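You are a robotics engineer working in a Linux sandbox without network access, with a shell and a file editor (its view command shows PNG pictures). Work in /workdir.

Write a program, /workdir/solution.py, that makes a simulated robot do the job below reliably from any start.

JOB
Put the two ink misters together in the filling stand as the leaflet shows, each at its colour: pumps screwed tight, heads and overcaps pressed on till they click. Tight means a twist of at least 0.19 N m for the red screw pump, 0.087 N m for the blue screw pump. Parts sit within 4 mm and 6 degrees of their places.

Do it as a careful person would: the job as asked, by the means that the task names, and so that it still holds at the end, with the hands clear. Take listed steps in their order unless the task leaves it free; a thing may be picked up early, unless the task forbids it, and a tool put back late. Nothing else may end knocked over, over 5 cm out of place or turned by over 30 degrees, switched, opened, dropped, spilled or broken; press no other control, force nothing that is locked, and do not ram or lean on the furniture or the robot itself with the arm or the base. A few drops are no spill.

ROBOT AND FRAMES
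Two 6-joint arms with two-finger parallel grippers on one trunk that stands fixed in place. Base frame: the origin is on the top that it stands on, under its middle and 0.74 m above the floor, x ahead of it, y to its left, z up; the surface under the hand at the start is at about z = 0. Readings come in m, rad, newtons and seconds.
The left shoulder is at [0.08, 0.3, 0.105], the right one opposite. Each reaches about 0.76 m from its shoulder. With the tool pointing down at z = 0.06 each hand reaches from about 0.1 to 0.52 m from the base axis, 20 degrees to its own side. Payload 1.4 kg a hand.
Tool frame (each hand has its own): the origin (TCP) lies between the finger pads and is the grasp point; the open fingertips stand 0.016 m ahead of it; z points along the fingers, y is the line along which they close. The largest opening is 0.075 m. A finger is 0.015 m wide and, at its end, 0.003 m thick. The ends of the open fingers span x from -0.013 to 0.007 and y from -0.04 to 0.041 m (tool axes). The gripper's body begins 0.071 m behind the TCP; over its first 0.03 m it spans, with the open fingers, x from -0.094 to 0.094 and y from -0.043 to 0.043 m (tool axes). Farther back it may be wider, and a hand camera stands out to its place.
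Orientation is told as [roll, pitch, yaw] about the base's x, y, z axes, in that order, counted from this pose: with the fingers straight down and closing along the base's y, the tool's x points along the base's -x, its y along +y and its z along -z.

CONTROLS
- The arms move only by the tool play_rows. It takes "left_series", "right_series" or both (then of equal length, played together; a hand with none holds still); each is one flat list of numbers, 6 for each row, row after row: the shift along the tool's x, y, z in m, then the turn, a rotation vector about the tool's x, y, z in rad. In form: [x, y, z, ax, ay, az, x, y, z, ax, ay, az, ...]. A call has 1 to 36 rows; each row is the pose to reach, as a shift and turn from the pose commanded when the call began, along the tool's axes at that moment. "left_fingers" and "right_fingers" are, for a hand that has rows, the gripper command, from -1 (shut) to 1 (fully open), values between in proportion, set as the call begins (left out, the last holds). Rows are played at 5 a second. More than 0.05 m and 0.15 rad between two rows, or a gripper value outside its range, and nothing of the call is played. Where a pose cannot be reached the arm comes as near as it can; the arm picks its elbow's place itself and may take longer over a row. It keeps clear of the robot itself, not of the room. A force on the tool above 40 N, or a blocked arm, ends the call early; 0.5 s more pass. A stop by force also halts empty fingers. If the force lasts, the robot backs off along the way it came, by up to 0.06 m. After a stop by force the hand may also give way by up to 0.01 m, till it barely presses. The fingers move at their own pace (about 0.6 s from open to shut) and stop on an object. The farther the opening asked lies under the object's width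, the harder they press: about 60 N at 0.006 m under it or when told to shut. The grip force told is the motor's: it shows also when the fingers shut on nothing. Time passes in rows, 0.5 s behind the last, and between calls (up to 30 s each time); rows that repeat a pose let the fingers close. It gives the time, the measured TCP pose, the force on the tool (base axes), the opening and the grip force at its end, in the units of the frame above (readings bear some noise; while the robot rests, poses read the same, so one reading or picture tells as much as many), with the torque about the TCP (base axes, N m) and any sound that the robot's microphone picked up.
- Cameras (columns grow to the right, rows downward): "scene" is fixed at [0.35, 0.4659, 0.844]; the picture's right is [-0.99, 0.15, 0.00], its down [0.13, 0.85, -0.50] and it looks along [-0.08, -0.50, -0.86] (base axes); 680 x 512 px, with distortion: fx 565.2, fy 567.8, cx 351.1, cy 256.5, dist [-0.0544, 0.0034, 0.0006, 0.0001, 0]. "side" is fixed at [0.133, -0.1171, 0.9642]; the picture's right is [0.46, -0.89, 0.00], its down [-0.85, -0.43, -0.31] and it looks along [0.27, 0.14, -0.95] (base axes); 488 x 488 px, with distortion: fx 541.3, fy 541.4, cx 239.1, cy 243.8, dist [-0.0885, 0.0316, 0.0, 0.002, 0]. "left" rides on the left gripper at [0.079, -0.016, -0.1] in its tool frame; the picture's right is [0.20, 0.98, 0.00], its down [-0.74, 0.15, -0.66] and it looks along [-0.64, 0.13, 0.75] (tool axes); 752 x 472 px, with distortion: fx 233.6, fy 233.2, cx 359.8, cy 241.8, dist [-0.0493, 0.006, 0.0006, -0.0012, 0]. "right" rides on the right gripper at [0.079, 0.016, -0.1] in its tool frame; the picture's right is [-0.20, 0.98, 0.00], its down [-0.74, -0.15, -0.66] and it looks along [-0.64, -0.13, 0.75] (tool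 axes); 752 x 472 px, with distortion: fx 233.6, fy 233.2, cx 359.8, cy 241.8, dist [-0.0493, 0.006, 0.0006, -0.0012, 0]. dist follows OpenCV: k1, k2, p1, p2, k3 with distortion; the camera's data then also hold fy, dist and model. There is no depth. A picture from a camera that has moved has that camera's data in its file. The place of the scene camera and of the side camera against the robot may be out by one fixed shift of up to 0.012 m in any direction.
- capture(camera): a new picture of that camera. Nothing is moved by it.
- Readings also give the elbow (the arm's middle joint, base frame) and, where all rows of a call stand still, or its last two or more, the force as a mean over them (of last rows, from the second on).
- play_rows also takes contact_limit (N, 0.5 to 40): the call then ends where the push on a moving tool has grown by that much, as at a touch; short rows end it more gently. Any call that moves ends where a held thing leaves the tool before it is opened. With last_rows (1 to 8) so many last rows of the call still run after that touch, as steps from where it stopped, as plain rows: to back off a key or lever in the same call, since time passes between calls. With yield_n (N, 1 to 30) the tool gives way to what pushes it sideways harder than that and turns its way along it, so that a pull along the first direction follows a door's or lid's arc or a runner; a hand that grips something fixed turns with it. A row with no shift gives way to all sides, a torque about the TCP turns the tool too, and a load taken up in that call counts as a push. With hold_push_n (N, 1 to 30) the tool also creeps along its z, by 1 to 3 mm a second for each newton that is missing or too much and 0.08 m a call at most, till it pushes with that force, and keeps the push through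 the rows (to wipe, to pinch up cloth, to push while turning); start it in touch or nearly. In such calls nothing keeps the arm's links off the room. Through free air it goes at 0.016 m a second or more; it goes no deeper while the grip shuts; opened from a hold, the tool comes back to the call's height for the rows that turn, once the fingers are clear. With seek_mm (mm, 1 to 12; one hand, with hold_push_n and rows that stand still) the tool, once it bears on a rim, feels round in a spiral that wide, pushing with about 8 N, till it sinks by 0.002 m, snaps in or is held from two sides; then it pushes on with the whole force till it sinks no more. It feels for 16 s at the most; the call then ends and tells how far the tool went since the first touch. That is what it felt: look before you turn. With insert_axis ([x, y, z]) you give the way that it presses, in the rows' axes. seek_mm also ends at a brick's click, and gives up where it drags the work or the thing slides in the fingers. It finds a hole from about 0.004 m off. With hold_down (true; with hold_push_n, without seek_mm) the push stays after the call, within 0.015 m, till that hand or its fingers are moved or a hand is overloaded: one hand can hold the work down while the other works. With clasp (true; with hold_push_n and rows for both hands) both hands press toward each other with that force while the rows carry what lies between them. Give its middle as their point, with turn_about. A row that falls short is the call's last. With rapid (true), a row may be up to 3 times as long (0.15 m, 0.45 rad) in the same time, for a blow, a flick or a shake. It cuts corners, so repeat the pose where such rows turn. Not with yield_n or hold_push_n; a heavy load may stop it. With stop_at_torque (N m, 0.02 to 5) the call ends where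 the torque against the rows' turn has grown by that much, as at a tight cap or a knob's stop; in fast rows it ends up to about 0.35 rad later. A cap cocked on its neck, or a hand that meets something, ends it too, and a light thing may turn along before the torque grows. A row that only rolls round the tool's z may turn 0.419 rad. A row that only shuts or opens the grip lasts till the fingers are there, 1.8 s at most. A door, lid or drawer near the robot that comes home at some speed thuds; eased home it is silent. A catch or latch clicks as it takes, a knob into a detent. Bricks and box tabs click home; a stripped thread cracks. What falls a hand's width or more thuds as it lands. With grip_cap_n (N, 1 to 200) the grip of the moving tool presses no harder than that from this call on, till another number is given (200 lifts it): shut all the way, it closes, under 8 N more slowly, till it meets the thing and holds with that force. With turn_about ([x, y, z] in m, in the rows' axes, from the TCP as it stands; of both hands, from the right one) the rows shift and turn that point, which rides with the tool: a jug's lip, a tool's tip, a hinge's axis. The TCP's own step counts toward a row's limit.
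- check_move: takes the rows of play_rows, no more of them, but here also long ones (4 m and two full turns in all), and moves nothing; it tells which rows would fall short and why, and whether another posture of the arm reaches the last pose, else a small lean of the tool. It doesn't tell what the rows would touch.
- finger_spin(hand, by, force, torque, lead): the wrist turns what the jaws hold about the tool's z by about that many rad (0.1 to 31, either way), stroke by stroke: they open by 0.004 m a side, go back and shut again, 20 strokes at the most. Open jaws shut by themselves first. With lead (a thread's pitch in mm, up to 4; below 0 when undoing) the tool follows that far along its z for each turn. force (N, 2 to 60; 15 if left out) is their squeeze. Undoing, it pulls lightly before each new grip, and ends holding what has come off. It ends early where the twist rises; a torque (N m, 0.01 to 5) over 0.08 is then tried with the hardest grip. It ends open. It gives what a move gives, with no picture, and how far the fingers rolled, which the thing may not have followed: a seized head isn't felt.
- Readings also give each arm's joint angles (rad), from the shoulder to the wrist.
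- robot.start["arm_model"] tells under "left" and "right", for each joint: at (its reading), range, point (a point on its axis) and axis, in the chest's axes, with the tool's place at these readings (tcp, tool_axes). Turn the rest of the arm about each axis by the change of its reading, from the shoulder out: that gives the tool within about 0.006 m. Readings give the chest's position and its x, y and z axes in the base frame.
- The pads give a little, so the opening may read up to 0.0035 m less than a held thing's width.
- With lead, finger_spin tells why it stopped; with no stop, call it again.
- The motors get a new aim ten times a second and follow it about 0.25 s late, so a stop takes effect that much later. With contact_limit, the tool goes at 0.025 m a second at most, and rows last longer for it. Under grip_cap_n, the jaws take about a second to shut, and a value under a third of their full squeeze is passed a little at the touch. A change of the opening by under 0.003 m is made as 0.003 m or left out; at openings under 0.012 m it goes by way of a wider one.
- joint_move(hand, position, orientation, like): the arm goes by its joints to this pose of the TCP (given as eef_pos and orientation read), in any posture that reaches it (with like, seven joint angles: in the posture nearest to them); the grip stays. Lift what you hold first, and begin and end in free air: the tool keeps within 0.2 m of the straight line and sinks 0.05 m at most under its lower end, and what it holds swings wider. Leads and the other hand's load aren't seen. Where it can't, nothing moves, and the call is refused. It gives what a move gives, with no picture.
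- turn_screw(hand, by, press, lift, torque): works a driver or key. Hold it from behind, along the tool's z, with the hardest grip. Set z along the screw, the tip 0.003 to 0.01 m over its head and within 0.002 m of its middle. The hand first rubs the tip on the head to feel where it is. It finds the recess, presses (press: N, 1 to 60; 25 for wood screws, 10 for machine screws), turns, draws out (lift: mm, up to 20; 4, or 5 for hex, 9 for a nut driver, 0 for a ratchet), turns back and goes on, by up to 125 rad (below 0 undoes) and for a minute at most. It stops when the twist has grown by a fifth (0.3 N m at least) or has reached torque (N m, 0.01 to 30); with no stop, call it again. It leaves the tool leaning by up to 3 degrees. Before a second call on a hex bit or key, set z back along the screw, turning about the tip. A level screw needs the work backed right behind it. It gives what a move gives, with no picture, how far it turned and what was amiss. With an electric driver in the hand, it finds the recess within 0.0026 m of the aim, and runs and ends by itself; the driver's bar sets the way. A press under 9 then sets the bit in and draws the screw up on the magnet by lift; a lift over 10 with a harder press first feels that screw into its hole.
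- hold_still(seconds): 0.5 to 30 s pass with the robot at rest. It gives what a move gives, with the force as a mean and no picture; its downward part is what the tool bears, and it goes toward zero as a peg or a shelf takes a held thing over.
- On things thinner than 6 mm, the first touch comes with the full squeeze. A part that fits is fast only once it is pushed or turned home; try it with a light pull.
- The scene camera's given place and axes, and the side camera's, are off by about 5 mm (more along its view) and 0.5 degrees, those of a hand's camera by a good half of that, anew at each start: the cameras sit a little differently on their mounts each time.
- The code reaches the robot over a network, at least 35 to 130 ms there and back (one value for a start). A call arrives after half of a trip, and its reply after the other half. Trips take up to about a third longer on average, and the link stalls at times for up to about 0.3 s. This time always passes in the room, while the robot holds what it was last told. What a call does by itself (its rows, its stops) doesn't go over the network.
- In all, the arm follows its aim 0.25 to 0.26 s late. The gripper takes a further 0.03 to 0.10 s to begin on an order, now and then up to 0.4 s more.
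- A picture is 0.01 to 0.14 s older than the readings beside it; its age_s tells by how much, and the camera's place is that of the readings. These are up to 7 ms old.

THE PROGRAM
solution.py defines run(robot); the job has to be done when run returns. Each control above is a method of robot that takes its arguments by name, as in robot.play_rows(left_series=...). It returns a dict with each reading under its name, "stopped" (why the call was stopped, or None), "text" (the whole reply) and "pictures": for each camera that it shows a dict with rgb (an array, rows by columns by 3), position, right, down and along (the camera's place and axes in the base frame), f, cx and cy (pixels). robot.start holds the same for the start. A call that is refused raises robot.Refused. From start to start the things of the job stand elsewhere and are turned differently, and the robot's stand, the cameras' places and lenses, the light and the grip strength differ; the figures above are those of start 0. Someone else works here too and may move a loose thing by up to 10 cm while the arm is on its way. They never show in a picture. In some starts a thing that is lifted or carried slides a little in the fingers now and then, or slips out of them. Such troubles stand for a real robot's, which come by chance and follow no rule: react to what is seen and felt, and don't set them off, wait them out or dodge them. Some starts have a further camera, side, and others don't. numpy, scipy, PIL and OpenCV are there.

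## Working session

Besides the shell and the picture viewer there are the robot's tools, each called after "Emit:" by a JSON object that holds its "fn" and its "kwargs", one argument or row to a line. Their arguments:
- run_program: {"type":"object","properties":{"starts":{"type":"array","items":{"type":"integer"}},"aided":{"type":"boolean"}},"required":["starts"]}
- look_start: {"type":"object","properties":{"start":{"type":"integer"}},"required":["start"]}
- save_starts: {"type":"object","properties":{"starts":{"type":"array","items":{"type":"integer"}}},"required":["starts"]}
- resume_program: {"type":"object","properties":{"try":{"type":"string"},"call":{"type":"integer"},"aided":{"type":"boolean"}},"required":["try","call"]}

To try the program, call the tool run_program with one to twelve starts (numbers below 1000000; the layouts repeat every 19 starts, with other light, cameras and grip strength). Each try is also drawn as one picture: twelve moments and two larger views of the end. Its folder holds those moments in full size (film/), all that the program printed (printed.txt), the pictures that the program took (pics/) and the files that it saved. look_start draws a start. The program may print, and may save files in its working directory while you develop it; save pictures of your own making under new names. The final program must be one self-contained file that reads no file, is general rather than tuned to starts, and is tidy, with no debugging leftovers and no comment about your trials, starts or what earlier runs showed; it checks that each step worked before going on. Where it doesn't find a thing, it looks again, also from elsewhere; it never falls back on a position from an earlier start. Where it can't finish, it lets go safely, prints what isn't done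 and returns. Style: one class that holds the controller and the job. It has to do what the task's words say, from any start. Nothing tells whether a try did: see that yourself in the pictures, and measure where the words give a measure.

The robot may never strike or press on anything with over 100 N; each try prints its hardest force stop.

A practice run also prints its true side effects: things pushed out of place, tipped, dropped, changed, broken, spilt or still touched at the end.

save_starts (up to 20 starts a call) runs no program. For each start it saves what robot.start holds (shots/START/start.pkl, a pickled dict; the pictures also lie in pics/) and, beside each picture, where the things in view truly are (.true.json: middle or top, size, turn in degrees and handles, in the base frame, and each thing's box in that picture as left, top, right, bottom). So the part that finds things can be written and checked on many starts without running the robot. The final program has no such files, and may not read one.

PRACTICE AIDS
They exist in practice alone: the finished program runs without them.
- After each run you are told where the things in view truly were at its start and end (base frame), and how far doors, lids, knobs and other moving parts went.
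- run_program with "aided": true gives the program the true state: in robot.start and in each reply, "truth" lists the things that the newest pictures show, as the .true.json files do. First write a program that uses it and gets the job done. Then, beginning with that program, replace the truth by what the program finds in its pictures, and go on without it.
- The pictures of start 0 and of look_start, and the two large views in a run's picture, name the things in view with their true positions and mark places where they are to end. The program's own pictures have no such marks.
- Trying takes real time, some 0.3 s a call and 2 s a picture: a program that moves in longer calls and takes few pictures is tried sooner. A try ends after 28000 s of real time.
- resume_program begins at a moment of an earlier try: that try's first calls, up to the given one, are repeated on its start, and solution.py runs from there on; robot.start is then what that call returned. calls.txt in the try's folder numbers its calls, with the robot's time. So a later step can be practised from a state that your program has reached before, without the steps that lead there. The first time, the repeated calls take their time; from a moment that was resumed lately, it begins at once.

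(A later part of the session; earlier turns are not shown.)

```bash
cd /workdir && cat src/40_seeing.py
```

```text
# ---------------------------------------------------------------- finding things by their outlines

TINTS = {"red": np.float32([0.55, -1, 0.45]), "blue": np.float32([0, -1, 1]), "wood": np.float32([0.35, 0.3, -0.65])}
# In pixels: how far inside its true outline a tint seems to end, and the reaches of a wide search for edges.
EDGE_BIAS, WIDE = 0.3, (9, 6, 4, 3, 2)


def tinge(rgb, tint):
    """How strongly colours show a tint; above 0.2 they are of it."""
    return rgb @ TINTS[tint] / (rgb.mean(-1) + 12)


def glancing(piece, points, eye):
    """Which points lie on the far rim of an end that is seen so flatly that it loses its tint in the shade."""
    sights, offsets = unit(eye - points), points - piece.centre
    ends = np.sign(offsets[:, 2]) * (np.abs(offsets[:, 2]) > np.ptp(piece.points[:, 2]) / 2 - 0.0013)
    return (0 < ends * sights[:, 2]) & (ends * sights[:, 2] < 0.55) & ((offsets * sights)[:, :2].sum(1) < -0.002)


def outline(view, thing, others):
    """Points on the thing's visible colour edges (in its own frame), with their tints and outward normals. A bottle
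    is known by its top; only from close behind its foot is it known by its lower body."""
    eye, found = (view.t - thing.t) @ thing.r, []
    behind = thing.kind == "bottle" and eye[2] < 0 and np.linalg.norm(eye) < 0.15
    shaded = behind or thing.kind != "bottle" and np.linalg.norm(middle_of(thing) - view.tool[0]) < 0.028
    for piece in thing.pieces:
        c = (piece.points - eye) @ thing.r.T @ view.r
        if piece.edged == behind or c[:, 2].min() < 0.015:
            continue
        flat = c[:, :2] / c[:, 2:] * view.lens[0, 0]
        ring = cv2.convexHull(flat.astype(np.float32), returnPoints=False)[:, 0]
        ring = np.r_[ring, ring[0]]
        sides = np.diff(flat[ring], axis=0)
        marks = np.r_[0, np.cumsum(np.linalg.norm(sides, axis=1))]
        if cv2.contourArea(flat[ring].astype(np.float32)) < 1.4 * marks[-1]:
            continue
        wanted = np.arange(0.5, marks[-1], max(2.0, marks[-1] / 60))
        points = np.stack([np.interp(wanted, marks, piece.points[ring, i]) for i in range(3)], 1)
        outward = unit(sides[np.searchsorted(marks, wanted) - 1])[:, ::-1] * [1, -1]
        kept = ~(shaded & glancing(piece, points, eye))
        found.append((points[kept], outward[kept], np.full(kept.sum(), id(piece))))
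    if not found:
        return None
    points, outward, pieces = map(np.concatenate, zip(*found))
    c = (points - eye) @ thing.r.T @ view.r
    pixels, pixel = to_pixels(view, c), np.c_[outward, 0 * c[:, 0]] * c[:, 2:] / view.lens[0, 0]
    good = ((pixels > 6) & (pixels < np.array(view.rgb.shape[1::-1]) - 7)).all(1) & (np.abs(c[:, 0]) < 2 * c[:, 2])
    if good.sum() < 6:
        return None
    inner, outer = (cast([thing] + others + view.gripper, view.t, unit(c + k * pixel) @ view.r.T) for k in (-1, 3))
    white = inner.tints == ""
    good &= (inner.pieces == pieces) & (outer.depths > np.linalg.norm(c, axis=1) - 0.012)
    good &= np.where(white, outer.tints == thing.colour, outer.tints != inner.tints)
    normals = unit(to_pixels(view, c + pixel[:, [1, 0, 2]] * [1, -1, 0]) - pixels)[:, ::-1] * [-1, 1]
    normals[white] *= -1
    tints = np.where(white, outer.tints, inner.tints)
    return Record(view=view, points=points[good], normals=normals[good], tints=tints[good]) if good.sum() >= 6 else None


def find_edges(edge, pixels, reach):
    """How far along each normal (pixels) the tint ends; NaN where it doesn't."""
    offsets = np.arange(-reach - 2.5, reach + 2.6, 0.5)
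    rgb = sample(edge.view.smooth, pixels[:, None] + edge.normals[:, None] * offsets[:, None]).astype(np.float32)
    signal = np.einsum("nkc,nc->nk", rgb, np.array([TINTS[tint] for tint in edge.tints]))
    share = signal / (rgb.mean(-1) + 12)
    drop = signal[:, 3:-7] + signal[:, 4:-6] - signal[:, 6:-4] - signal[:, 7:-3]
    crossing = (share[:, 1:-9] > 0.2) & (share[:, 9:-1] < 0.55 * share[:, 1:-9])
    k = (drop * crossing / (1 + (offsets[5:-5] / reach) ** 2)).argmax(1)
    near = np.clip(k[:, None] + np.arange(-3, 4), 0, drop.shape[1] - 1)
    weights = np.take_along_axis(drop, near, 1)
    weights = np.maximum(weights - 0.5 * weights.max(1, keepdims=True), 1e-9)
    return np.where(crossing.any(1), (offsets[5:-5][near] * weights).sum(1) / weights.sum(1) + EDGE_BIAS, np.nan)


def fit_thing(thing, views, others, doubt, reaches=(5, 3, 2)):
    """A copy of the thing with its outline drawn onto the edges in the views. doubt is the covariance of its pose;
    the copy's support is the share of the expected edges that were found."""
    fit, stiffness, misses = Record(**vars(thing)), np.linalg.inv(doubt), []
    for k, reach in enumerate(reaches):
        if k % 2 == 0:
            edges = [edge for edge in (outline(view, fit, others) for view in views) if edge]
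        for edge in edges:
            pixels = project(edge.view, edge.points @ fit.r.T + fit.t)
            edge.target = (pixels * edge.normals).sum(1) + find_edges(edge, pixels, reach)
        for _ in range(2):
            information, pull = stiffness.copy(), -stiffness @ np.r_[fit.t - thing.t, turn_of(fit.r @ thing.r.T)]
            misses = []
            for edge in edges:
                view, lever = edge.view, edge.points @ fit.r.T
                along = (project(view, lever + fit.t + 1e-5 * np.eye(4, 3)[:, None]) * edge.normals).sum(-1)
                slope, miss = (along[:3] - along[3]).T / 1e-5, np.nan_to_num(edge.target - along[3], nan=99)
                j = np.c_[slope, np.cross(lever, slope), edge.normals, np.ones(len(miss))]
                weights = (1 + (1.5 * miss / reach) ** 2) ** -2
                h, g = j.T @ (j * weights[:, None]), j.T @ (weights * miss)
                own = np.linalg.inv(h[6:, 6:] + np.diag([view.slack ** -2 if views[1:] else 10.0] * 2 + [10.0]))
                information += h[:6, :6] - h[:6, 6:] @ own @ h[6:, :6]
                pull += g[:6] - h[:6, 6:] @ own @ g[6:]
                misses += list(miss - j[:, 6:] @ own @ g[6:] / 2)
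            step = np.linalg.solve(information, pull)
            fit.t, fit.r = fit.t + step[:3], turn(step[3:]) @ fit.r
    fit.expected, fit.sightings = len(misses), len(edges)
    fit.support = np.exp(-np.square(misses) / 2).sum() / (len(misses) + 4)
    return fit


def resting_doubt(thing, shift=0.006):
    """The covariance of a resting thing's pose."""
    upright = abs(thing.r[2, 2]) > 0.7 and thing.kind != "stand"
    sink, tilt = (0.001, 0.05) if aslant(thing) else (0.00005, 0.002 if thing.seated else 0.0005)
    return np.diag([shift, shift, sink, tilt, tilt, 0.01 if upright else 20 * shift]) ** 2


def pivoted(doubt, lever):
    """A pose's covariance, from that of a point that lies by lever away from its origin."""
    shift = np.eye(6)
    shift[:3, 3:] = np.cross(np.eye(3), lever)
    return shift @ doubt @ shift.T


def wedging_doubt():
    """The covariance of a bottle's pose that may have tipped in its hole."""
    return pivoted(np.diag([0.001, 0.001, 0.002, 0.08, 0.08, 0.01]) ** 2, 0.015 * UP)


def favoured(fit, freer):
    """The freer of two fits only if the views clearly favour it."""
    return freer if freer.support > fit.support + 0.1 else fit


def blobs(views, tint, known):
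    """The patches of a tint that the known things don't explain, as (eye, directions, angular radii) of each view."""
    found = []
    for view in views:
        mask = tinge(view.smooth.astype(np.float32), tint) > 0.2
        explained = np.zeros_like(mask)
        explained[mask] = cast(known + view.gripper, view.t, rays(view, np.argwhere(mask)[:, ::-1])).tints == tint
        _, _, stats, centres = cv2.connectedComponentsWithStats((mask & ~grow(explained, 2)).astype(np.uint8))
        big = np.flatnonzero(stats[1:, 4] >= 12) + 1
        directions = rays(view, centres[big])
        sizes = np.sqrt(stats[big, 4] / np.pi * (directions @ view.r[:, 2]) ** 3) / view.lens[0, 0]
        found += [(view.t, directions, sizes)] * bool(len(big))
    return found


def guesses(thing, views, known):
    """The resting poses of the thing that most views agree on."""
    pieces = [piece for piece in thing.pieces if piece.tint in ("ink", "red", "blue")]
    seen = {tint: blobs(views, tint, known) for tint in {tint_of(thing, piece) for piece in pieces}}
    level = [other for other in known if other.kind != "leaflet"]
    for tilt, height, turns in RESTS[thing.kind]:
        hangs = thing.kind == "pump" and not tilt
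        floors = [RACK_Z] if hangs else [MAT_Z] if thing.kind == "stand" else [0, MAT_Z, 0.014, STAND_Z, RACK_Z]
        ts, rs, feet = [np.zeros((0, 3))], [], []
        spins = about(2, np.arange(turns) * 2 * np.pi / turns)
        for r, piece, floor in product(spins @ about(1, tilt), pieces[:2], floors):
            for eye, directions, _ in seen[tint_of(thing, piece)]:
                rise = floor + height + r[2] @ piece.centre - eye[2]
                ts.append(eye + directions * rise / np.minimum(directions[:, 2:], -1e-3) - r @ piece.centre)
                rs += [r] * len(directions)
                feet += [MAT_Z if hangs else floor] * len(directions)
        ts, rs = np.concatenate(ts), np.reshape(rs, (-1, 3, 3))
        middles = ts + rs @ pieces[0].centre
        good = clearance(level, np.c_[middles[:, :2], np.array(feet) - 0.001], 0.001) < 0
        good &= (clearance(known, middles, 0.001) > 0) & (np.abs(middles[:, :2] - [0.35, 0]) < [0.3, 0.62]).all(1)
        ts, rs = ts[good], rs[good]
        votes = np.zeros(len(ts))
        for piece in pieces:
            for eye, directions, sizes in seen[tint_of(thing, piece)]:
                ways = ts + rs @ piece.centre - eye
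                far = np.linalg.norm(ways, axis=1, keepdims=True)
                aside = (far ** 2 - (ways @ directions.T) ** 2) / (0.002 + 0.4 * piece.girth) ** 2
                votes += np.exp(-aside - (np.log(sizes * far / piece.girth + 0.1) / 0.45) ** 2).max(1)
        for _ in range(5 if turns == 1 else 12):
            if not len(votes) or votes.max() < 0.02:
                break
            k = votes.argmax()
            votes[(np.linalg.norm(ts - ts[k], axis=1) < 0.008) & (np.abs(rs - rs[k]).max((1, 2)) < 0.2)] = 0
            yield make_thing(thing.kind, thing.colour, ts[k], rs[k])


def best_views(thing, views, others, count):
    edges = [edge for edge in (outline(view, thing, others) for view in views) if edge]
    edges.sort(key=lambda edge: -len(edge.points) / np.linalg.norm(edge.view.t - thing.t) / edge.view.slack)
    return [edge.view for edge in edges[:count]]


def leaning(fit, views, known):
    """A part fitted anew, free to lean and to rise."""
    if fit.kind == "stand" or fit.sightings < 2:
        return fit
    doubt = pivoted(np.diag([0.004] * 3 + [0.2] * 3) ** 2, middle_of(fit) - fit.t)
    return fit_thing(fit, best_views(fit, views, known, 8), known, doubt, (8, 6, 5, 4, 3, 2))


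def search(thing, views, known):
    """Fits of the thing at the resting poses whose outlines the views show best."""
    fits = [fit_thing(guess, best_views(guess, views, known, 5), known, resting_doubt(guess), (8, 6, 4, 3))
            for guess in guesses(thing, views, known)]
    return [fit_thing(fit, best_views(fit, views, known, 8), known, resting_doubt(fit))
            for fit in fits if fit.support > 0.25]


def best_fit(fits):
    return max(fits, key=lambda fit: fit.support, default=None)


def find_board(views):
    """The middle of the grey board."""
    xs, ys = np.arange(0, 0.7, 0.004), np.arange(-0.75, 0.75, 0.004)
    cells = np.stack(np.broadcast_arrays(xs[:, None], ys, MAT_Z), -1)
    votes, counts = np.zeros(cells.shape[:2]), np.full(cells.shape[:2], 0.5)
    for view in views:
        pixels = project(view, cells)
        rgb = sample(view.smooth, pixels).astype(np.float32)
        seen = (rgb.max(-1) > 0) & (pixels[..., 1] < view.lens[1, 2]) & ((cells - view.t) @ view.r[:, 2] > 0.05)
        votes += seen * np.where(tinge(rgb, "wood") > 0.1, -1, 1)
        counts += seen
    cover = cv2.boxFilter(votes / counts, -1, (211, 85), borderType=cv2.BORDER_CONSTANT)
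    i, j = np.unravel_index(cover.argmax(), cover.shape)
    return np.array([xs[i], ys[j], 0])


def hollowness(thing, views, others):
    """Evidence (-2 to 2) that the foot of a cap or head is its open end: in its weakest colour, a hollow is much darker
    than the rim round it."""
    part, (inside, rim, limit), evidence = PARTS[thing.kind], HOLLOWS[thing.kind], 0.0
    face = (about(2, np.arange(16) * np.pi / 8)[:, 0] * np.r_[inside, rim][:, None, None] * part.width).reshape(-1, 3)
    for sign, height in ((1, 0), (-1, part.length)):
        points, votes, weights = (face + height * UP) @ thing.r.T + thing.t, 0.0, 0.0
        for view in views:
            far, facing = np.linalg.norm(points - view.t, axis=1), sign * unit(points[0] - view.t) @ thing.r[:, 2]
            size, rgb = facing * part.width / far[0] * view.lens[0, 0], sample(view.smooth, project(view, points))
            if (facing > 0.4 and size > 9 and rgb.max(1).min() > 0
                    and (cast(others + view.gripper, view.t, unit(points - view.t)).depths > far).all()):
                weakest, weight = rgb.min(1) + 2.0, min(size / (0.4 * part.width * 1000 + 5), 1.5) ** 2
                ratio = np.percentile(weakest[:-16], 12) / np.median(weakest[-16:])
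                votes, weights = votes + weight * np.clip(np.log(limit / ratio) / 0.5, -1, 1), weights + weight
        evidence += sign * votes / max(weights, 1)
    return evidence
```

```bash
cd /workdir && sed -n 900,1000p src/50_control.py; cat lg.sh fresh.sh res.sh build.sh py; cat dv.py
```

```text
                self.push(hand, self.joints(hand), 0)
                self.grip(hand, max(self.opening(hand), 0.046 * (self.now[hand + "_grip_force"] > 2)))
            self.withdraw(hand)

    def assemble(self):
        """Goes on step by step. A part that can't be got at is looked at anew, and the other of its kind goes first."""
        trouble, setbacks = None, 0
        for _ in range(120):
            try:
                if trouble:
                    self.recover()
                self.advance()
                trouble = None
            except (RuntimeError, ValueError) as error:
                trouble, setbacks = error, setbacks + 1
                if setbacks > 30:
                    raise
                if self.current:
                    self.current.tried.append(self.choice)
                if "no room" in str(trouble) and not self.held:
                    self.current.missed, self.current.put_off = self.pictures + 1, setbacks
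            if not self.undone():
                return
        raise RuntimeError("it makes no headway")

    def let_go(self):
        """Lowers what is still held onto whatever is under it, and opens the fingers."""
        hand = self.held.hand
        p, r = self.pose(hand)
        points = np.vstack([self.load(hand), FINGERTIP]) @ r.T + p
        self.arms[hand].low = p[2]
        self.shift(hand, -min(cast(self.resting(), point, -UP[None]).depths[0] for point in points), free=False)
        self.release()

    def retire(self):
        """Leaves the hands empty and clear of the work."""
        for step in (self.recover, self.set_aside, self.let_go, self.release):
            if self.held or step == self.recover:
                with suppress(RuntimeError, ValueError):
                    step()
        for hand in HANDS * 2:
            if not self.arms[hand].parked:
                with suppress(RuntimeError, ValueError):
                    self.park(hand)

    def work(self):
        try:
            self.survey()
            self.assemble()
            print("Both misters are put together.")
        except Exception as trouble:
            print(f"Stopped, since {trouble}. Not done: {', '.join(map(name_of, self.undone()))}.")
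        self.retire()


def run(robot):
    Misters(robot).work()
# lg.sh run from to : condensed log between checkpoints
awk -v a=$2 -v b=${3:-99999} '/== CK/{f=($3>=a && $3<b)} f' /workdir/runs/$1*/log.txt | grep -v "follow d.*stand\|^ *look #[0-9]* call [0-9]* [a-z]* *$\|^ *place\|^ *aim\|^ *enter" | cut -c1-170
cat > /workdir/solution.py <<F
import sys; sys.path.insert(0,'/workdir')
from devbase import *
def run(robot):
    s=Dev(robot); s.patience=${1:-2}; go(s)
F
cat > /workdir/solution.py <<F
import sys; sys.path.insert(0,'/workdir')
from devbase import *
def run(robot):
    s=resume(robot,'$1',$2); s.patience=${3:-2}; go(s)
F
cd /workdir; cat src/*.py > mister.py
PYTHONPATH=/workdir:$PYTHONPATH exec python3 "$@"
from devbase import *
import pv
from show import sheet,tag,bright
from pv import draw,crop,true_things
def V(run,k):
    d=load(f'/workdir/runs/{run}/ck/v{k}.pkl')
    for th in list(d['things'].values())+d['room']+d['view'].gripper:
        vars(th).setdefault('joined',th.seated and th.kind!='bottle')
        if len(th.pieces)==len(SHAPES[th.kind]): th.pieces=SHAPES[th.kind]
    return Record(**d)
def truth_of(d):
    T={t['name']:t for t in d.view.truth}
    return T
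def TT(d,W):
    return true_things({t['name']:t for t in d.view.truth},W)
import re
def calls(run):
    return {int(m[2]):int(m[1]) for m in re.finditer(r'look #(\d+) call (\d+)',open(f'/workdir/runs/{run}/log.txt').read())}
def near(run,c):
    N=calls(run); return V(run,N[min(N,key=lambda k:(abs(k-c),k))])
def posed(d,key):
    th=d.things[key]
    if d.held and d.held.thing is th: th=carried(carried and d.held,*d.view.tool)
    return th,[t for t in d.things.values() if t is not d.things[key] and t.t is not None]
```

```bash
cd /workdir && sh lg.sh 083_start59 400 510 | cut -c1-220 | head -150
```

```text
== CK 417 t=1140 real 1009 red cap
press_home red_cap
 grip 418 left 0 20 p [323.4  51.7 168.9] l79 F [ 0.7 -0.9 -0.8] Mz 0.01 op 0.0 g0
 fly 419 left . p [321.9  46.2 185.1] l22 F [-1.2  1.7 -1.2] Mz -0.01 op 0.0 g0
  follow d [-0.5 -0.3  0. ] sup 0.88 red bottle [322.2  46.1  12.2] t0.3 TRUE [323.2  45.1  12. ] t0 y56
  glide 421 err [ 1.1 -0.9 -1.1] p [323.1  45.3 158.4] l22 F [ 1.6 -1.7  1.7] Mz 0.06 op 0.0 g0
  follow d [-0.1 -0.1  0. ] sup 0.89 red bottle [322.1  46.   12.2] t0.3 TRUE [323.2  45.1  12. ] t0 y56
 swing 425 left [ 7.  0. 16.] 0.009666 p [323.7  45.8 153.7] l22 F [-1.5  0.6  1.7] Mz -0.01 op 0.0 g0
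 push 426 left . 10 p [322.   44.9 152. ] l21 F [ 0.4 -0.4 10.4] Mz 0.03 op 0.0 g0
 push 427 left . 16 p [321.   45.4 150.5] l21 F [ 0.3 -0.5 15.8] Mz -0.02 op 0.0 g0
  [428 play_rows] None ['heard: snap']
 push 428 left . 22 p [319.2  46.8 147. ] l20 F [-0.4 -0.2 21.2] Mz 0.02 op 0.0 g0
 push 429 left . 0 p [323.7  45.6 152.9] l21 F [0.7 0.1 1.8] Mz -0.01 op 0.0 g0
 glide 430 err [-0.5  0.2  2.4] p [323.1  45.8 185.2] l22 F [-1.5  1.1 -1.3] Mz 0.02 op 0.0 g0
 grip 431 left 0.05 p [323.9  46.  185.6] l21 F [-1.7  1.4 -2.7] Mz 0.01 op 49.6 g0
 follow d [ 0.2 -0.1  0. ] sup 0.88 red bottle [322.3  46.   12.2] t0.3 TRUE [323.2  45.1  12. ] t0 y56
 inspect sup 0.85/46 red cap [322.4  45.5 104.6] t0.0 TRUE [323.2  45.1 104.5] t0 y84 
== CK 432 t=1176 real 1033 blue cap
tell_ends blue_cap
== CK 432 t=1176 real 1033 blue cap
pick blue_cap
 grip 433 left 0.0415 p [324.   45.7 185.8] l21 F [-1.3  1.8 -1.3] Mz 0.0 op 41.6 g0
 fly 434 left . p [445.5  22.8  68.3] l18 F [ 2.8 -2.8  0.3] Mz 0.03 op 41.6 g0
 follow d [0. 0. 0.] sup 0.00 0.00 blue cap [450.2  20.    8. ] t0.0 TRUE [492.2  82.1   8.5] t0 y-91
!!  the blue cap isn't seen where it was
recover
== CK 435 t=1183 real 1039 blue cap
look_at [490.1  79.7  23.4]
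 fly 436 left . p [477.2 136.  139.7] l33 F [ 3.1 -1.   1.7] Mz 0.02 op 41.6 g0
found blue cap [496.2  79.8   3.4] t0.7 TRUE [494.2  86.1   8.5] t0 y-91
tell_ends blue_cap
== CK 437 t=1187 real 1043 blue cap
pick blue_cap
 grip 438 left 0.0415 p [477.6 136.1 139.6] l33 F [ 3.3 -0.9  1.6] Mz 0.03 op 41.6 g0
 fly 439 left . p [493.2  78.1  84.8] l9 F [0.9 0.  0.2] Mz 0.02 op 41.6 g0
 follow d [-2.8  4.2 -0. ] sup 0.72 blue cap [493.3  84.1   3.4] t0.7 TRUE [494.2  86.1   8.5] t0 y-91
!!  things have moved
recover
== CK 440 t=1195 real 1049 blue cap
pick blue_cap
 grip 441 left 0.0335 p [493.4  77.8  84.9] l9 F [ 1.7 -1.   0.4] Mz 0.03 op 33.6 g0
 fly 442 left . p [492.6  84.8  78.5] l10 F [-3.8  1.5 -1.5] Mz 0.01 op 33.6 g0
 follow d [ 1.8 -1.5  0. ] sup 0.79 blue cap [495.2  82.6   3.4] t0.7 TRUE [494.2  86.1   8.5] t0 y-91
 glide 444 err [13.  -7.6  8.3] p [510.7  74.2  67.1] l13 F [-1.3  0.1  0.4] Mz 0.0 op 33.6 g0
 follow d [ 0.1 -0.4  0. ] sup 0.82 blue cap [495.3  82.2   3.4] t0.7 TRUE [494.2  86.1   8.5] t0 y-91
 glide 449 err [-4.8  3.5 -2.4] p [493.9  84.3  26.2] l10 F [ 1.6 -0.1  7.1] Mz 0.0 op 33.4 g0
 follow d [ 0.2 -0.2  0. ] sup 0.63 0.65 blue cap [495.5  82.    3.4] t0.7 TRUE [494.2  86.1   8.5] t0 y-91
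 glide 451 err [-2.7  2.5 -1.1] p [494.1  84.9  27.1] l10 F [ 2.5 -0.8  1.4] Mz 0.03 op 33.6 g0
 follow d [ 0. -0.  0.] sup 0.65 blue cap [495.5  82.    3.4] t0.7 TRUE [494.2  86.1   8.5] t0 y-91
 glide 453 err [ 4.6 -2.9 -2.4] p [501.2  79.9  26.4] l11 F [ 3.1 -1.3  0.6] Mz 0.0 op 33.6 g0
 follow d [ 1.6 -0.2  0. ] sup 0.63 0.59 blue cap [497.1  81.8   3.4] t0.7 TRUE [496.2  87.1   8.5] t0 y-91
!!  things have moved
recover
 push 455 left . 0 p [502.4  80.   26.3] l11 F [ 2.2 -1.7  3.4] Mz -0.02 op 33.6 g0
 grip 456 left 0.0336 p [502.4  80.   26. ] l11 F [ 3.  -1.5  2.4] Mz 0.0 op 33.6 g0
 glide 457 err [-4.   1.2 -3.2] p [498.4  81.2  70.1] l11 F [-3.8  1.9 -1. ] Mz -0.02 op 33.6 g0
== CK 457 t=1234 real 1080 blue cap
pick blue_cap
 grip 458 left 0.0335 p [498.6  81.9  70.3] l11 F [-3.8  2.  -1.4] Mz 0.02 op 33.6 g0
 fly 459 left . p [492.7  81.   60.4] l27 F [ 3.4 -1.9  0.9] Mz -0.02 op 33.6 g0
 follow d [5.1 9.8 0. ] sup 0.47 0.80 blue cap [502.1  91.5   3.4] t0.7 TRUE [496.2  87.1   8.5] t0 y-91
!!  things have moved
recover
== CK 460 t=1242 real 1086 blue cap
pick blue_cap
 grip 461 right 0.0335 p [ 251.7 -356.1  163.7] l4 F [ 0.3 -0.6 -0.8] Mz 0.01 op 33.4 g0
 fly 462 left . p [253.2 361.1 166.3] l2 F [ 1.5 -0.4  0.8] Mz 0.01 op 33.6 g0
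 fly 463 right . p [495.4  87.8  87.4] l40 F [ 1.1 -0.3  0.8] Mz 0.01 op 33.4 g0
 follow d [ 0.5 -0.6  0. ] sup 0.81 blue cap [502.6  90.9   3.4] t0.7 TRUE [496.2  87.1   8.5] t0 y-91
 glide 465 err [-0.2 -0.9 -2.9] p [498.3  86.7  55.2] l39 F [0.  0.4 1.2] Mz 0.02 op 33.4 g0
 follow d [0. 0. 0.] sup 0.58 0.66 blue cap [502.6  90.9   3.4] t0.7 TRUE [496.2  87.1   8.5] t0 y-91
 glide 470 err [1.3 0.8 3.8] p [500.7  88.2  30.5] l40 F [0.4 0.6 0.5] Mz -0.01 op 33.4 g0
 follow d [-0.4 -0.4  0. ] sup 0.82 blue cap [502.2  90.5   3.4] t0.7 TRUE [496.2  87.1   8.5] t0 y-91
 glide 472 err [-1.8  0.5 -2.2] p [497.2  87.   24.3] l39 F [ 2.9  3.6 -0.2] Mz -0.01 op 33.2 g0
 follow d [-0.3 -0.3  0. ] sup 0.78 blue cap [501.9  90.2   3.4] t0.7 TRUE [496.2  87.1   8.5] t0 y-91
 glide 474 err [ 0.1 -0.3  2.5] p [498.2  86.8  29.3] l39 F [1.5 0.8 0.4] Mz 0.02 op 33.4 g0
 follow d [-0.4 -0.2 -0. ] sup 0.81 blue cap [501.5  90.    3.4] t0.7 TRUE [496.2  87.1   8.5] t0 y-91
 glide 476 err [-1.9 -1.1 -2.6] p [495.6  85.7  23.7] l39 F [-1.5 -0.1  4.7] Mz -0.01 op 33.4 g0
 follow d [-0.2 -0.1  0. ] sup 0.78 blue cap [501.3  89.9   3.4] t0.7 TRUE [496.2  87.1   8.5] t0 y-91
 glide 478 err [ 0.3 -0.2  3. ] p [497.3  87.3  29.7] l39 F [-2.4 -3.1 -1.3] Mz -0.01 op 33.4 g0
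!!  the fingers don't come to the blue cap
recover
 push 479 right . 0 p [497.8  87.1  29.6] l39 F [ 0.4 -0.1 -0.6] Mz 0.01 op 33.4 g0
 grip 480 right 0.0334 p [497.8  87.1  29.6] l39 F [ 0.6  0.4 -0.1] Mz 0.01 op 33.4 g0
 glide 481 err [-0.   0.1 -0.3] p [497.8  87.3  71.3] l39 F [-3.1 -2.8 -1.5] Mz 0.04 op 33.4 g0
== CK 481 t=1289 real 1113 blue cap
pick blue_cap
 grip 482 left 0.0335 p [252.7 361.4 164.8] l1 F [ 0.5 -1.4 -0.1] Mz 0.01 op 33.6 g0
 fly 483 right . p [ 259.1 -358.9  167.5] l4 F [2.4 0.8 1.6] Mz -0.01 op 33.4 g0
 fly 484 left . p [495.7  94.5  78.4] l40 F [ 0.5 -0.1  0.9] Mz -0.05 op 33.6 g0
 follow d [ 2.4 -5.5  0. ] sup 0.51 0.70 blue cap [503.7  84.4   3.4] t0.7 TRUE [496.2  87.1   8.5] t0 y-91
!!  things have moved
recover
== CK 485 t=1302 real 1121 blue cap
pick blue_cap
 grip 486 left 0.0335 p [496.5  93.7  78.8] l40 F [ 0.  -0.4  1.1] Mz -0.03 op 33.6 g0
 fly 487 left . p [501.1  85.   58.7] l18 F [ 2.8 -2.   0.2] Mz 0.02 op 33.6 g0
 follow d [-8.8  1.1  0. ] sup 0.04 0.63 blue cap [494.9  85.5   3.4] t0.7 TRUE [496.2  87.1   8.5] t0 y-91
!!  things have moved
recover
== CK 488 t=1312 real 1127 blue cap
pick blue_cap
 grip 489 left 0.0415 p [501.8  84.1  58.8] l18 F [ 3.1 -2.1  1.2] Mz 0.04 op 41.6 g0
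 fly 490 left . p [489.1  86.2  58.8] l17 F [ 2.5 -1.9  1.1] Mz -0.01 op 41.6 g0
 follow d [6.6 2.  0. ] sup 0.58 0.83 blue cap [501.5  87.5   3.4] t0.7 TRUE [496.2  87.1   8.5] t0 y-91
!!  things have moved
recover
== CK 491 t=1322 real 1133 blue cap
pick blue_cap
 grip 492 left 0.0335 p [490.7  85.   59.9] l18 F [ 2.9 -1.9  0.9] Mz -0.02 op 33.6 g0
 fly 493 left . p [500.1  85.   77.1] l1 F [-2.5  1.7 -0.6] Mz -0.03 op 33.6 g0
 follow d [-6.4  2.4  0. ] sup 0.61 0.81 blue cap [495.1  89.9   3.4] t0.7 TRUE [496.2  87.1   8.5] t0 y-91
!!  things have moved
recover
== CK 494 t=1330 real 1139 blue cap
pick blue_cap
 grip 495 left 0.0415 p [499.4  85.5  78.6] l1 F [-3.6  1.2 -1.1] Mz -0.05 op 41.6 g0
 fly 496 left . p [489.   93.7  76.5] l50 F [-0.1  0.8  0.6] Mz -0.03 op 41.6 g0
 follow d [ 0.4 -2.7  0. ] sup 0.64 0.69 blue cap [495.5  87.1   3.4] t0.7 TRUE [496.2  87.1   8.5] t0 y-91
 glide 498 err [ 1.1 -0.4 -3.9] p [491.3  88.7  54.6] l49 F [-0.1  0.5  0.8] Mz -0.04 op 41.6 g0
 follow d [ 0.3 -0.2  0. ] sup 0.79 blue cap [495.8  86.9   3.4] t0.7 TRUE [496.2  87.1   8.5] t0 y-91
 glide 503 err [ 2.9 -1.6  1.9] p [493.2  87.9  27.2] l50 F [-0.6 -0.4  0.9] Mz 0.0 op 41.6 g0
 follow d [0. 0. 0.] sup 0.57 0.61 blue cap [495.8  86.9   3.4] t0.7 TRUE [496.2  87.1   8.5] t0 y-91
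 glide 505 err [ 1.  -1.9 -0.3] p [491.6  88.4  25. ] l50 F [ 2.6 -1.1  0.1] Mz 0.03 op 41.6 g0
 follow d [0. 0. 0.] sup 0.57 0.60 blue cap [495.8  86.9   3.4] t0.7 TRUE [496.2  87.1   8.5] t0 y-91
 grip 507 left 0 12 p [491.4  89.1  24.5] l50 F [ 1.6 -2.4  0.3] Mz 0.01 op 24.1 g12
 glide 509 err [ 0.1 -0.9 -2.9] p [491.5  88.2  67.7] l49 F [ 0.1 -0.7 -1.3] Mz -0.01 op 24.1 g12
== CK 509 t=1370 real 1163 blue cap
put
 fly 510 left . p [239.2  84.4 176.9] l50 F [-0.2 -0.2  0.8] Mz -0.05 op 24.1 g13
   hold sup 0.78 /46 blue cap [245.2  82.8 155.6] t1.3 TRUE [245.2  83.4 160.5] t1 y-83
   follow d [-0.1 -0.6 -0. ] sup 0.78 blue bottle [242.5  89.8  12. ] t0.0 TRUE [243.2  90.1  12. ] t0 y-141
   glide 512 err [-1.5  1.4 -1.6] p [234.5  93.4 152.7] l51 F [ 0.1 -1.1  1.5] Mz 0.01 op 24.1 g12
   hold sup 0.71 /46 blue cap [240.   90.6 132.6] t1.2 TRUE [240.2  91.4 137.5] t1 y-83
   follow d [-0.1 -0.   0. ] sup 0.82 blue bottle [242.4  89.8  12. ] t0.1 TRUE [243.2  90.1  12. ] t0 y-141
   hold sup 0.74 /46 blue cap [242.2  90.1 134.2] t1.4 TRUE [242.2  91.7 139.5] t2 y-83
   follow d [ 0.1  0.1 -0. ] sup 0.80 blue bottle [242.5  89.8  12. ] t0.1 TRUE [243.2  90.1  12. ] t0 y-141
  swing 521 left [13. -0. 18.] 0.01423 p [238.3  90.  140.5] l49 F [-0.4 -0.6  0.8] Mz -0.01 op 24.1 g12
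   hold sup 0.69 /39 blue cap [242.7  89.  118.8] t2.2 TRUE [243.2  88.7 123.5] t2 y-83
   follow d [-0.1  0.1  0. ] sup 0.80 blue bottle [242.4  90.   12. ] t0.1 TRUE [243.2  90.1  12. ] t0 y-141
   hold sup 0.69 /38 blue cap [242.8  89.7 116.4] t1.5 TRUE [243.2  90.7 121.5] t2 y-83
   follow d [-0. -0.  0.] sup 0.82 blue bottle [242.4  90.   12. ] t0.1 TRUE [243.2  90.1  12. ] t0 y-141
  swing 528 left [12.8 -0.1 17.8] 0.01339 p [237.9  89.9 123.5] l49 F [0.2 1.6 0.3] Mz -0.01 op 24.1 g12
 release
  grip 530 left 0.0415 p [238.2  89.9 123.7] l49 F [-1.3 -0.2 -0.2] Mz 0.01 op 41.2 g0
  glide 531 err [-0.3  0.5 -0.5] p [237.9  90.4 169.7] l49 F [ 0.1  0.9 -1. ] Mz 0.02 op 41.2 g0
 follow d [ 0.1 -0.4  0. ] sup 0.75 blue bottle [242.5  89.6  12. ] t0.2 TRUE [243.2  89.1  12. ] t0 y-140
 inspect sup 0.81/46 blue cap [242.6  89.4 104.1] t0.1 TRUE [243.2  89.1 105.5] t0 y-83 
```

```bash
cd /workdir && cat src/10_head.py; cat dev.py
```

```text
"""Puts the two ink misters together in the filling stand."""
from contextlib import suppress
from itertools import product
from types import SimpleNamespace as Record

import cv2
import numpy as np
from scipy.spatial import ConvexHull

HANDS = ("left", "right")
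JOINTS = [0, 1, 3, 4, 5, 6]
UP = np.array([0.0, 0.0, 1.0])
DOWN = np.diag([-1.0, 1.0, -1.0])
MAT_Z = 0.008
GRID = 0.02
GRIPPER_TONE = np.array([1.03, 1.0, 0.94])

# The parts in the leaflet's order: their size, where and how hard they are gripped (height on the part, depth in the
# fingers), how far they are lifted, and the height of their foot when they are home.
PARTS = {
    "bottle": Record(width=0.034, length=0.086, height=0.058, depth=0.004, force=20, lift=0.055, seat=0.012),
    "pump": Record(width=0.027, length=0.030, height=0.0115, depth=0.009, force=18, lift=0.085, seat=0.089),
    "head": Record(width=0.014, length=0.013, height=0.0075, depth=0.0125, force=30, lift=0.03, seat=0.114),
    "cap": Record(width=0.0255, length=0.031, height=0.017, depth=0.008, force=12, lift=0.045, seat=0.104),
}
SMALL = ("head", "cap")
# The open ends of the small parts: radii inside the hollow and on its rim (shares of the width), and how dark it is.
HOLLOWS = {"head": ((0.03, 0.08), 0.33, 0.42), "cap": ((0.1, 0.22, 0.33), 0.45, 0.32)}
# Where each colour belongs in the stand and hangs in the rack, and the heights of their tops and of a mister's rims.
HOLES = {"red": np.array([-0.045, 0.008, 0.004]), "blue": np.array([0.045, 0.008, 0.004])}
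HOOKS = {"red": np.array([-0.033, 0, 0]), "blue": np.array([0.033, 0, 0])}
STAND_Z, RACK_Z, NECK_Z, STEP_Z, STEM_Z, HEAD_Z = 0.038, 0.082, 0.098, 0.111, 0.119, 0.127
# What has to clear a rim on the way in: the height on the part, the rim's height, how closely it is aimed, how deep it
# is led, with what push, and how far below the rim it is then.
ENTRIES = {"bottle": [(0, STAND_Z, 0.0006, 0.008, 0, 0.003)],
           "pump": [(-0.063, NECK_Z, 0.0015, 0.009, 0, 0.002), (0, NECK_Z, 0.0006, 0.005, 7, 0.0017)],
           "head": [(0, STEM_Z, 0.0004, 0.008, 0, 0.0017)],
           "cap": [(0, HEAD_Z, 0.0012, 0.007, 0, 0.002), (0, STEP_Z, 0.0006, 0.008, 0, 0.0017)]}
# Screwing: how high a pump stands on its thread at first, where the fingertips hold it, and the twists (N m).
THREAD, GRIP_Z = 0.006, 0.105
TIGHT, WRIST_FRICTION = {"red": 0.19, "blue": 0.087}, 0.11

# The joints: stiffness (N m / rad), friction as the lag that it causes, and a shaking that frees them of it (rad).
STIFFNESS = np.array([80.0, 80.0, 80.0, 10.0, 10.0, 10.0])
FRICTION = np.array([0.006, 0.014, 0.017, 0.015, 0.015, 0.013])
SHAKE = (np.linspace(1, 0.15, 26) * (-1) ** np.arange(26))[:, None] * [0.022, 0.05, -0.054, 0.05, 0.048, 0.044]
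LINK_MASSES = (1.24, 0.85, 0.46, 0.35, 0.6)
WRIST = np.array([-0.044, 0.0, -0.165])

# Errors of an arm: base shift and turn, joint zeros, sag, backlash, gear ratio, camera shift and turn.
ERROR_MEAN = np.r_[0, 0, -0.002, 0, -0.012, 0, np.zeros(6), 0, 0.001, 0.0006, 0.0055, 0.004, 0,
                   -0.003, -0.0008, -0.0005, -0.0004, -0.0018, -0.0012, np.zeros(12)]
ERROR_SPREAD = np.r_[0.02, 0.02, 0.005, 0.005, 0.008, 0.3, 0.006, 0.006, 0.006, 0.03, 0.03, 0.03,
                     1e-5, 0.0005, 0.0005, 0.002, 0.002, 1e-5, [0.0006] * 6, [0.004] * 6,
                     [0.003] * 3, [0.005] * 3]
# The left hand's poses for views of the board: x, y, z, heading, lean and the lean's heading. It parks in the last.
SURVEY = ((0.28, 0.32, 0.165, -0.3, 0.05, 0), (0.25, 0.3, 0.17, 0.6, 0.1, 0), (0.22, 0.27, 0.17, -0.7, 0.1, -0.3),
          (0.22, 0.17, 0.165, -0.3, 0.05, -0.5), (0.3, 0.16, 0.175, -1.2, 0.25, -0.9),
          (0.38, 0.22, 0.165, -1.5, 0.2, 0.3), (0.36, 0.3, 0.17, -0.8, 0.3, -0.6), (0.26, 0.36, 0.165, -0.6, 0.05, 0))
# The covariance of what the calibration doesn't explain of a camera's pose.
POSE_NOISE = np.diag([0.0005, 0.0005, 0.0003, 0.0012, 0.001, 0.0015]) ** 2


# ---------------------------------------------------------------- geometry

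def unit(v):
    v = np.asarray(v, float)
    return v / np.maximum(np.linalg.norm(v, axis=-1, keepdims=True), 1e-12)


def turn(w):
    """Rotation matrices of rotation vectors."""
    w = np.asarray(w, float)
    angle = np.linalg.norm(w, axis=-1)[..., None, None]
    k = np.cross(np.eye(3), unit(w)[..., None, :])
    return np.eye(3) + np.sin(angle) * k + (1 - np.cos(angle)) * (k @ k)


def turn_of(r):
    """Rotation vectors of rotation matrices."""
    v = np.stack([r[..., 2, 1] - r[..., 1, 2], r[..., 0, 2] - r[..., 2, 0], r[..., 1, 0] - r[..., 0, 1]], -1) / 2
    angle = np.arctan2(np.linalg.norm(v, axis=-1), (np.trace(r, axis1=-2, axis2=-1) - 1) / 2)
    return unit(v) * angle[..., None]


def inverse(r):
    return np.swapaxes(r, -1, -2)


def apply(r, v):
    return (r @ np.asarray(v, float)[..., None])[..., 0]


def about(axis, angle):
    return turn(np.asarray(angle, float)[..., None] * np.eye(3)[axis])


def nearest_rotation(m):
    u, _, vt = np.linalg.svd(m)
    return u @ vt


def righting(axis):
    """The least turn that sets an axis upright."""
    return turn(unit(np.cross(axis, UP)) * np.arccos(np.clip(axis[2], -1, 1)))


def wrap(x, period):
    return (x + period / 2) % period - period / 2


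# ---------------------------------------------------------------- arms

def make_arm(start, hand):
    model = start["arm_model"][hand]
    chest, axes = np.array(start["chest position"]), nearest_rotation(np.array(start["chest axes"]).T)
    return Record(at=np.array(model["at"])[JOINTS], limits=np.array(model["range"])[JOINTS],
                  points=np.array(model["point"])[JOINTS] @ axes.T + chest,
                  axes=unit(np.array(model["axis"])[JOINTS] @ axes.T),
                  tcp=axes @ model["tcp"] + chest, tool=axes @ nearest_rotation(np.array(model["tool_axes"]).T),
                  errors=ERROR_MEAN.copy(), spread=np.diag(ERROR_SPREAD ** 2), shots=[])


def chain(arm, q):
    """The tool's place and axes, and a point and the direction of every joint's axis."""
    steps = turn(arm.axes * (q - arm.at)[..., None])
    r, t = np.eye(3), np.zeros(np.shape(q)[:-1] + (3,))
    points, axes = [], []
    for i in range(6):
        points.append(apply(r, arm.points[i]) + t)
        r = r @ steps[..., i, :, :]
        axes.append(apply(r, arm.axes[i]))
        t = points[-1] - apply(r, arm.points[i])
    return apply(r, arm.tcp) + t, r @ arm.tool, np.stack(points, -2), np.stack(axes, -2)


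def jacobian(p, points, axes):
    return inverse(np.concatenate([np.cross(axes, p[..., None, :] - points), axes], -1))


def gravity_torques(arm, q):
    _, r, points, axes = chain(arm, q)
    centres = [(points[..., i, :] + points[..., i + 1, :]) / 2 for i in range(1, 5)]
    centres.append(points[..., 5, :] + 0.04 * r[..., 2])
    torques = np.zeros(np.shape(q))
    for k, (centre, mass) in enumerate(zip(centres, LINK_MASSES)):
        moments = np.cross(centre[..., None, :] - points, -9.81 * mass * UP)
        torques[..., :k + 2] += (moments * axes).sum(-1)[..., :k + 2]
    return torques


def true_chain(arm, q, play=0.0):
    """Like chain, with the arm's calibrated errors; play tells which side of its backlash a joint is on."""
    e = arm.errors
    p, r, points, axes = chain(arm, q + e[6:12] + e[12:18] * gravity_torques(arm, q) + e[18:24] * play
                               + e[24:30] * (q - arm.at))
    tilt = turn(e[3:6])
    return p @ tilt.T + e[:3], tilt @ r, points @ tilt.T + e[:3], axes @ tilt.T


def solve_joints(arm, p, r, q=None, model=true_chain, rounds=12):
    """Joint angles for tool poses, and how far (rad) they stay inside their limits; below 0 is out of reach."""
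    p = np.asarray(p, float)
    shape = np.broadcast_shapes(p.shape[:-1], r.shape[:-2])
    if q is None:
        q = np.broadcast_to(arm.at, shape + (6,)).copy()
        wrist = p + apply(r, WRIST) - arm.points[0]
        rest = arm.points[4] - arm.points[0]
        swing = np.arctan2(wrist[..., 1], wrist[..., 0]) - np.arctan2(rest[1], rest[0])
        spin = inverse(about(2, swing) @ arm.tool) @ r
        q[..., 0] += swing * arm.axes[0, 2]
        q[..., 5] += (np.arctan2(spin[..., 1, 0] - spin[..., 0, 1], spin[..., 0, 0] + spin[..., 1, 1])
                      * (arm.axes[5] @ arm.tool[:, 2]))
    weights = np.array([1, 1, 1, 0.2, 0.2, 0.2])
    for _ in range(rounds):
        p1, r1, points, axes = model(arm, q)
        miss = np.concatenate([p - p1, turn_of(r @ inverse(r1))], -1) * weights
        if np.abs(miss).max() < 1e-5:
            break
        j = jacobian(p1, points, axes) * weights[:, None]
        step = apply(inverse(j), np.linalg.solve(j @ inverse(j) + 2e-6 * np.eye(6), miss[..., None])[..., 0])
        q = q + step * np.minimum(1, 0.5 / (np.abs(step).max(-1, keepdims=True) + 1e-12))
    room = np.minimum(q - arm.limits[:, 0], arm.limits[:, 1] - q).min(-1)
    return q, np.where(np.linalg.norm(miss, axis=-1) < 3e-4, room, -1.0)


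def hand_pose(heading, lean=0.0, lean_heading=None):
    """Tool axes with the camera looking toward heading and the fingers leaning from straight down."""
    heading = np.asarray(heading, float)
    way = heading if lean_heading is None else np.asarray(lean_heading, float)
    axis = np.stack([np.sin(way), -np.cos(way), 0 * way], -1)
    return turn(axis * np.asarray(lean, float)[..., None]) @ about(2, heading) @ DOWN


import numpy as np, pickle, time, os
from kin import *
np.set_printoptions(precision=4,suppress=True,linewidth=200)
def RZ(a): return rotv([0,0,a])
def RY(a): return rotv([0,a,0])
def RX(a): return rotv([a,0,0])
class Bot:
    def __init__(s,robot,model=None):
        s.r=robot; s.last=dict(robot.start); s.log=[]
        st=robot.start if 'arm_model' in robot.start else pickle.load(open('/workdir/shots/0/start.pkl','rb'))
        s.arm={h:Arm(st,h) for h in ('left','right')}
        s.cmd={h:s.pose(h) for h in ('left','right')}
        s.f=open('log.txt','w'); s.n=0
    def say(s,*a): print(*a,file=s.f,flush=True)
    def pose(s,h): return np.array(s.last[h+'_eef_pos']),rpy(s.last[h+'_orientation'])
    def q(s,h): return np.array(s.last[h+'_joint angles'])[IDX]
    def call(s,name,**k):
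        r=getattr(s.r,name)(**k); s.n+=1
        s.last.update({a:b for a,b in r.items() if a!='pictures'})
        s.log.append(dict(name=name,args=k,reply=r,state=dict(s.last,pictures=None),cmd=dict(s.cmd)))
        known=('time_s','left_eef','left_ori','left_force','left_mo','left_op','left_grip','left_joint','left_elb','right_eef','right_ori','right_force','right_mo','right_op','right_grip','right_joint','right_elb','chest','taken','left_mean','right_mean')
        extra=[l for l in r['text'].split('\n') if not l.startswith(known)]
        if extra or r['stopped']: s.say('  [%d %s]'%(s.n,name),r['stopped'],extra)
        return r
    def rows(s,h,poses):
        p0,R0=s.cmd[h]
        return [float(x) for p,R in poses for x in np.r_[R0.T@(p-p0),logv(R0.T@R)]]
    def play(s,h,poses,fingers=None,**k):
        a={h+'_series':s.rows(h,poses)}
        if fingers is not None: a[h+'_fingers']=fingers
        s.cmd[h]=poses[-1]
        r=s.call('play_rows',**a,**k)
        return r
    def line(s,a,b,step=0.03,turn=0.12):
        w=logv(b[1]@a[1].T); n=int(max(1,np.ceil(np.linalg.norm(b[0]-a[0])/step),np.ceil(np.linalg.norm(w)/turn)))
        return [(a[0]+(b[0]-a[0])*t,rotv(w*t)@a[1]) for t in np.arange(1,n+1)/n]
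    def move(s,h,p,R=None,step=0.03,rest=0,fingers=None,**k):
        R=s.cmd[h][1] if R is None else R
        P=s.line(s.cmd[h],(np.array(p,float),R),step); P+=[P[-1]]*rest
        while P:
            r=s.play(h,P[:36],fingers,**k); P=P[36:]
            if r['stopped']: break
        return r
    def radial(s,h,p): return np.arctan2(p[1]-(0.3 if h=='left' else -0.3),p[0]-0.06)
    def ori(s,h,p,pitch=0,yaw=0):
        return RZ(s.radial(h,p))@RY(-pitch)@RZ(yaw)@DOWN
    def snap(s,c):
        return s.call('capture',camera=c)['pictures'][c]
    def err(s,h):
        p,R=s.pose(h); return (p-s.cmd[h][0])*1000, np.degrees(logv(R@s.cmd[h][1].T))
    def save(s): pickle.dump(s.log,open('log.pkl','wb'))
    def true(s,name):
        for t in s.last['truth']:
            if t['name']==name: return t
```

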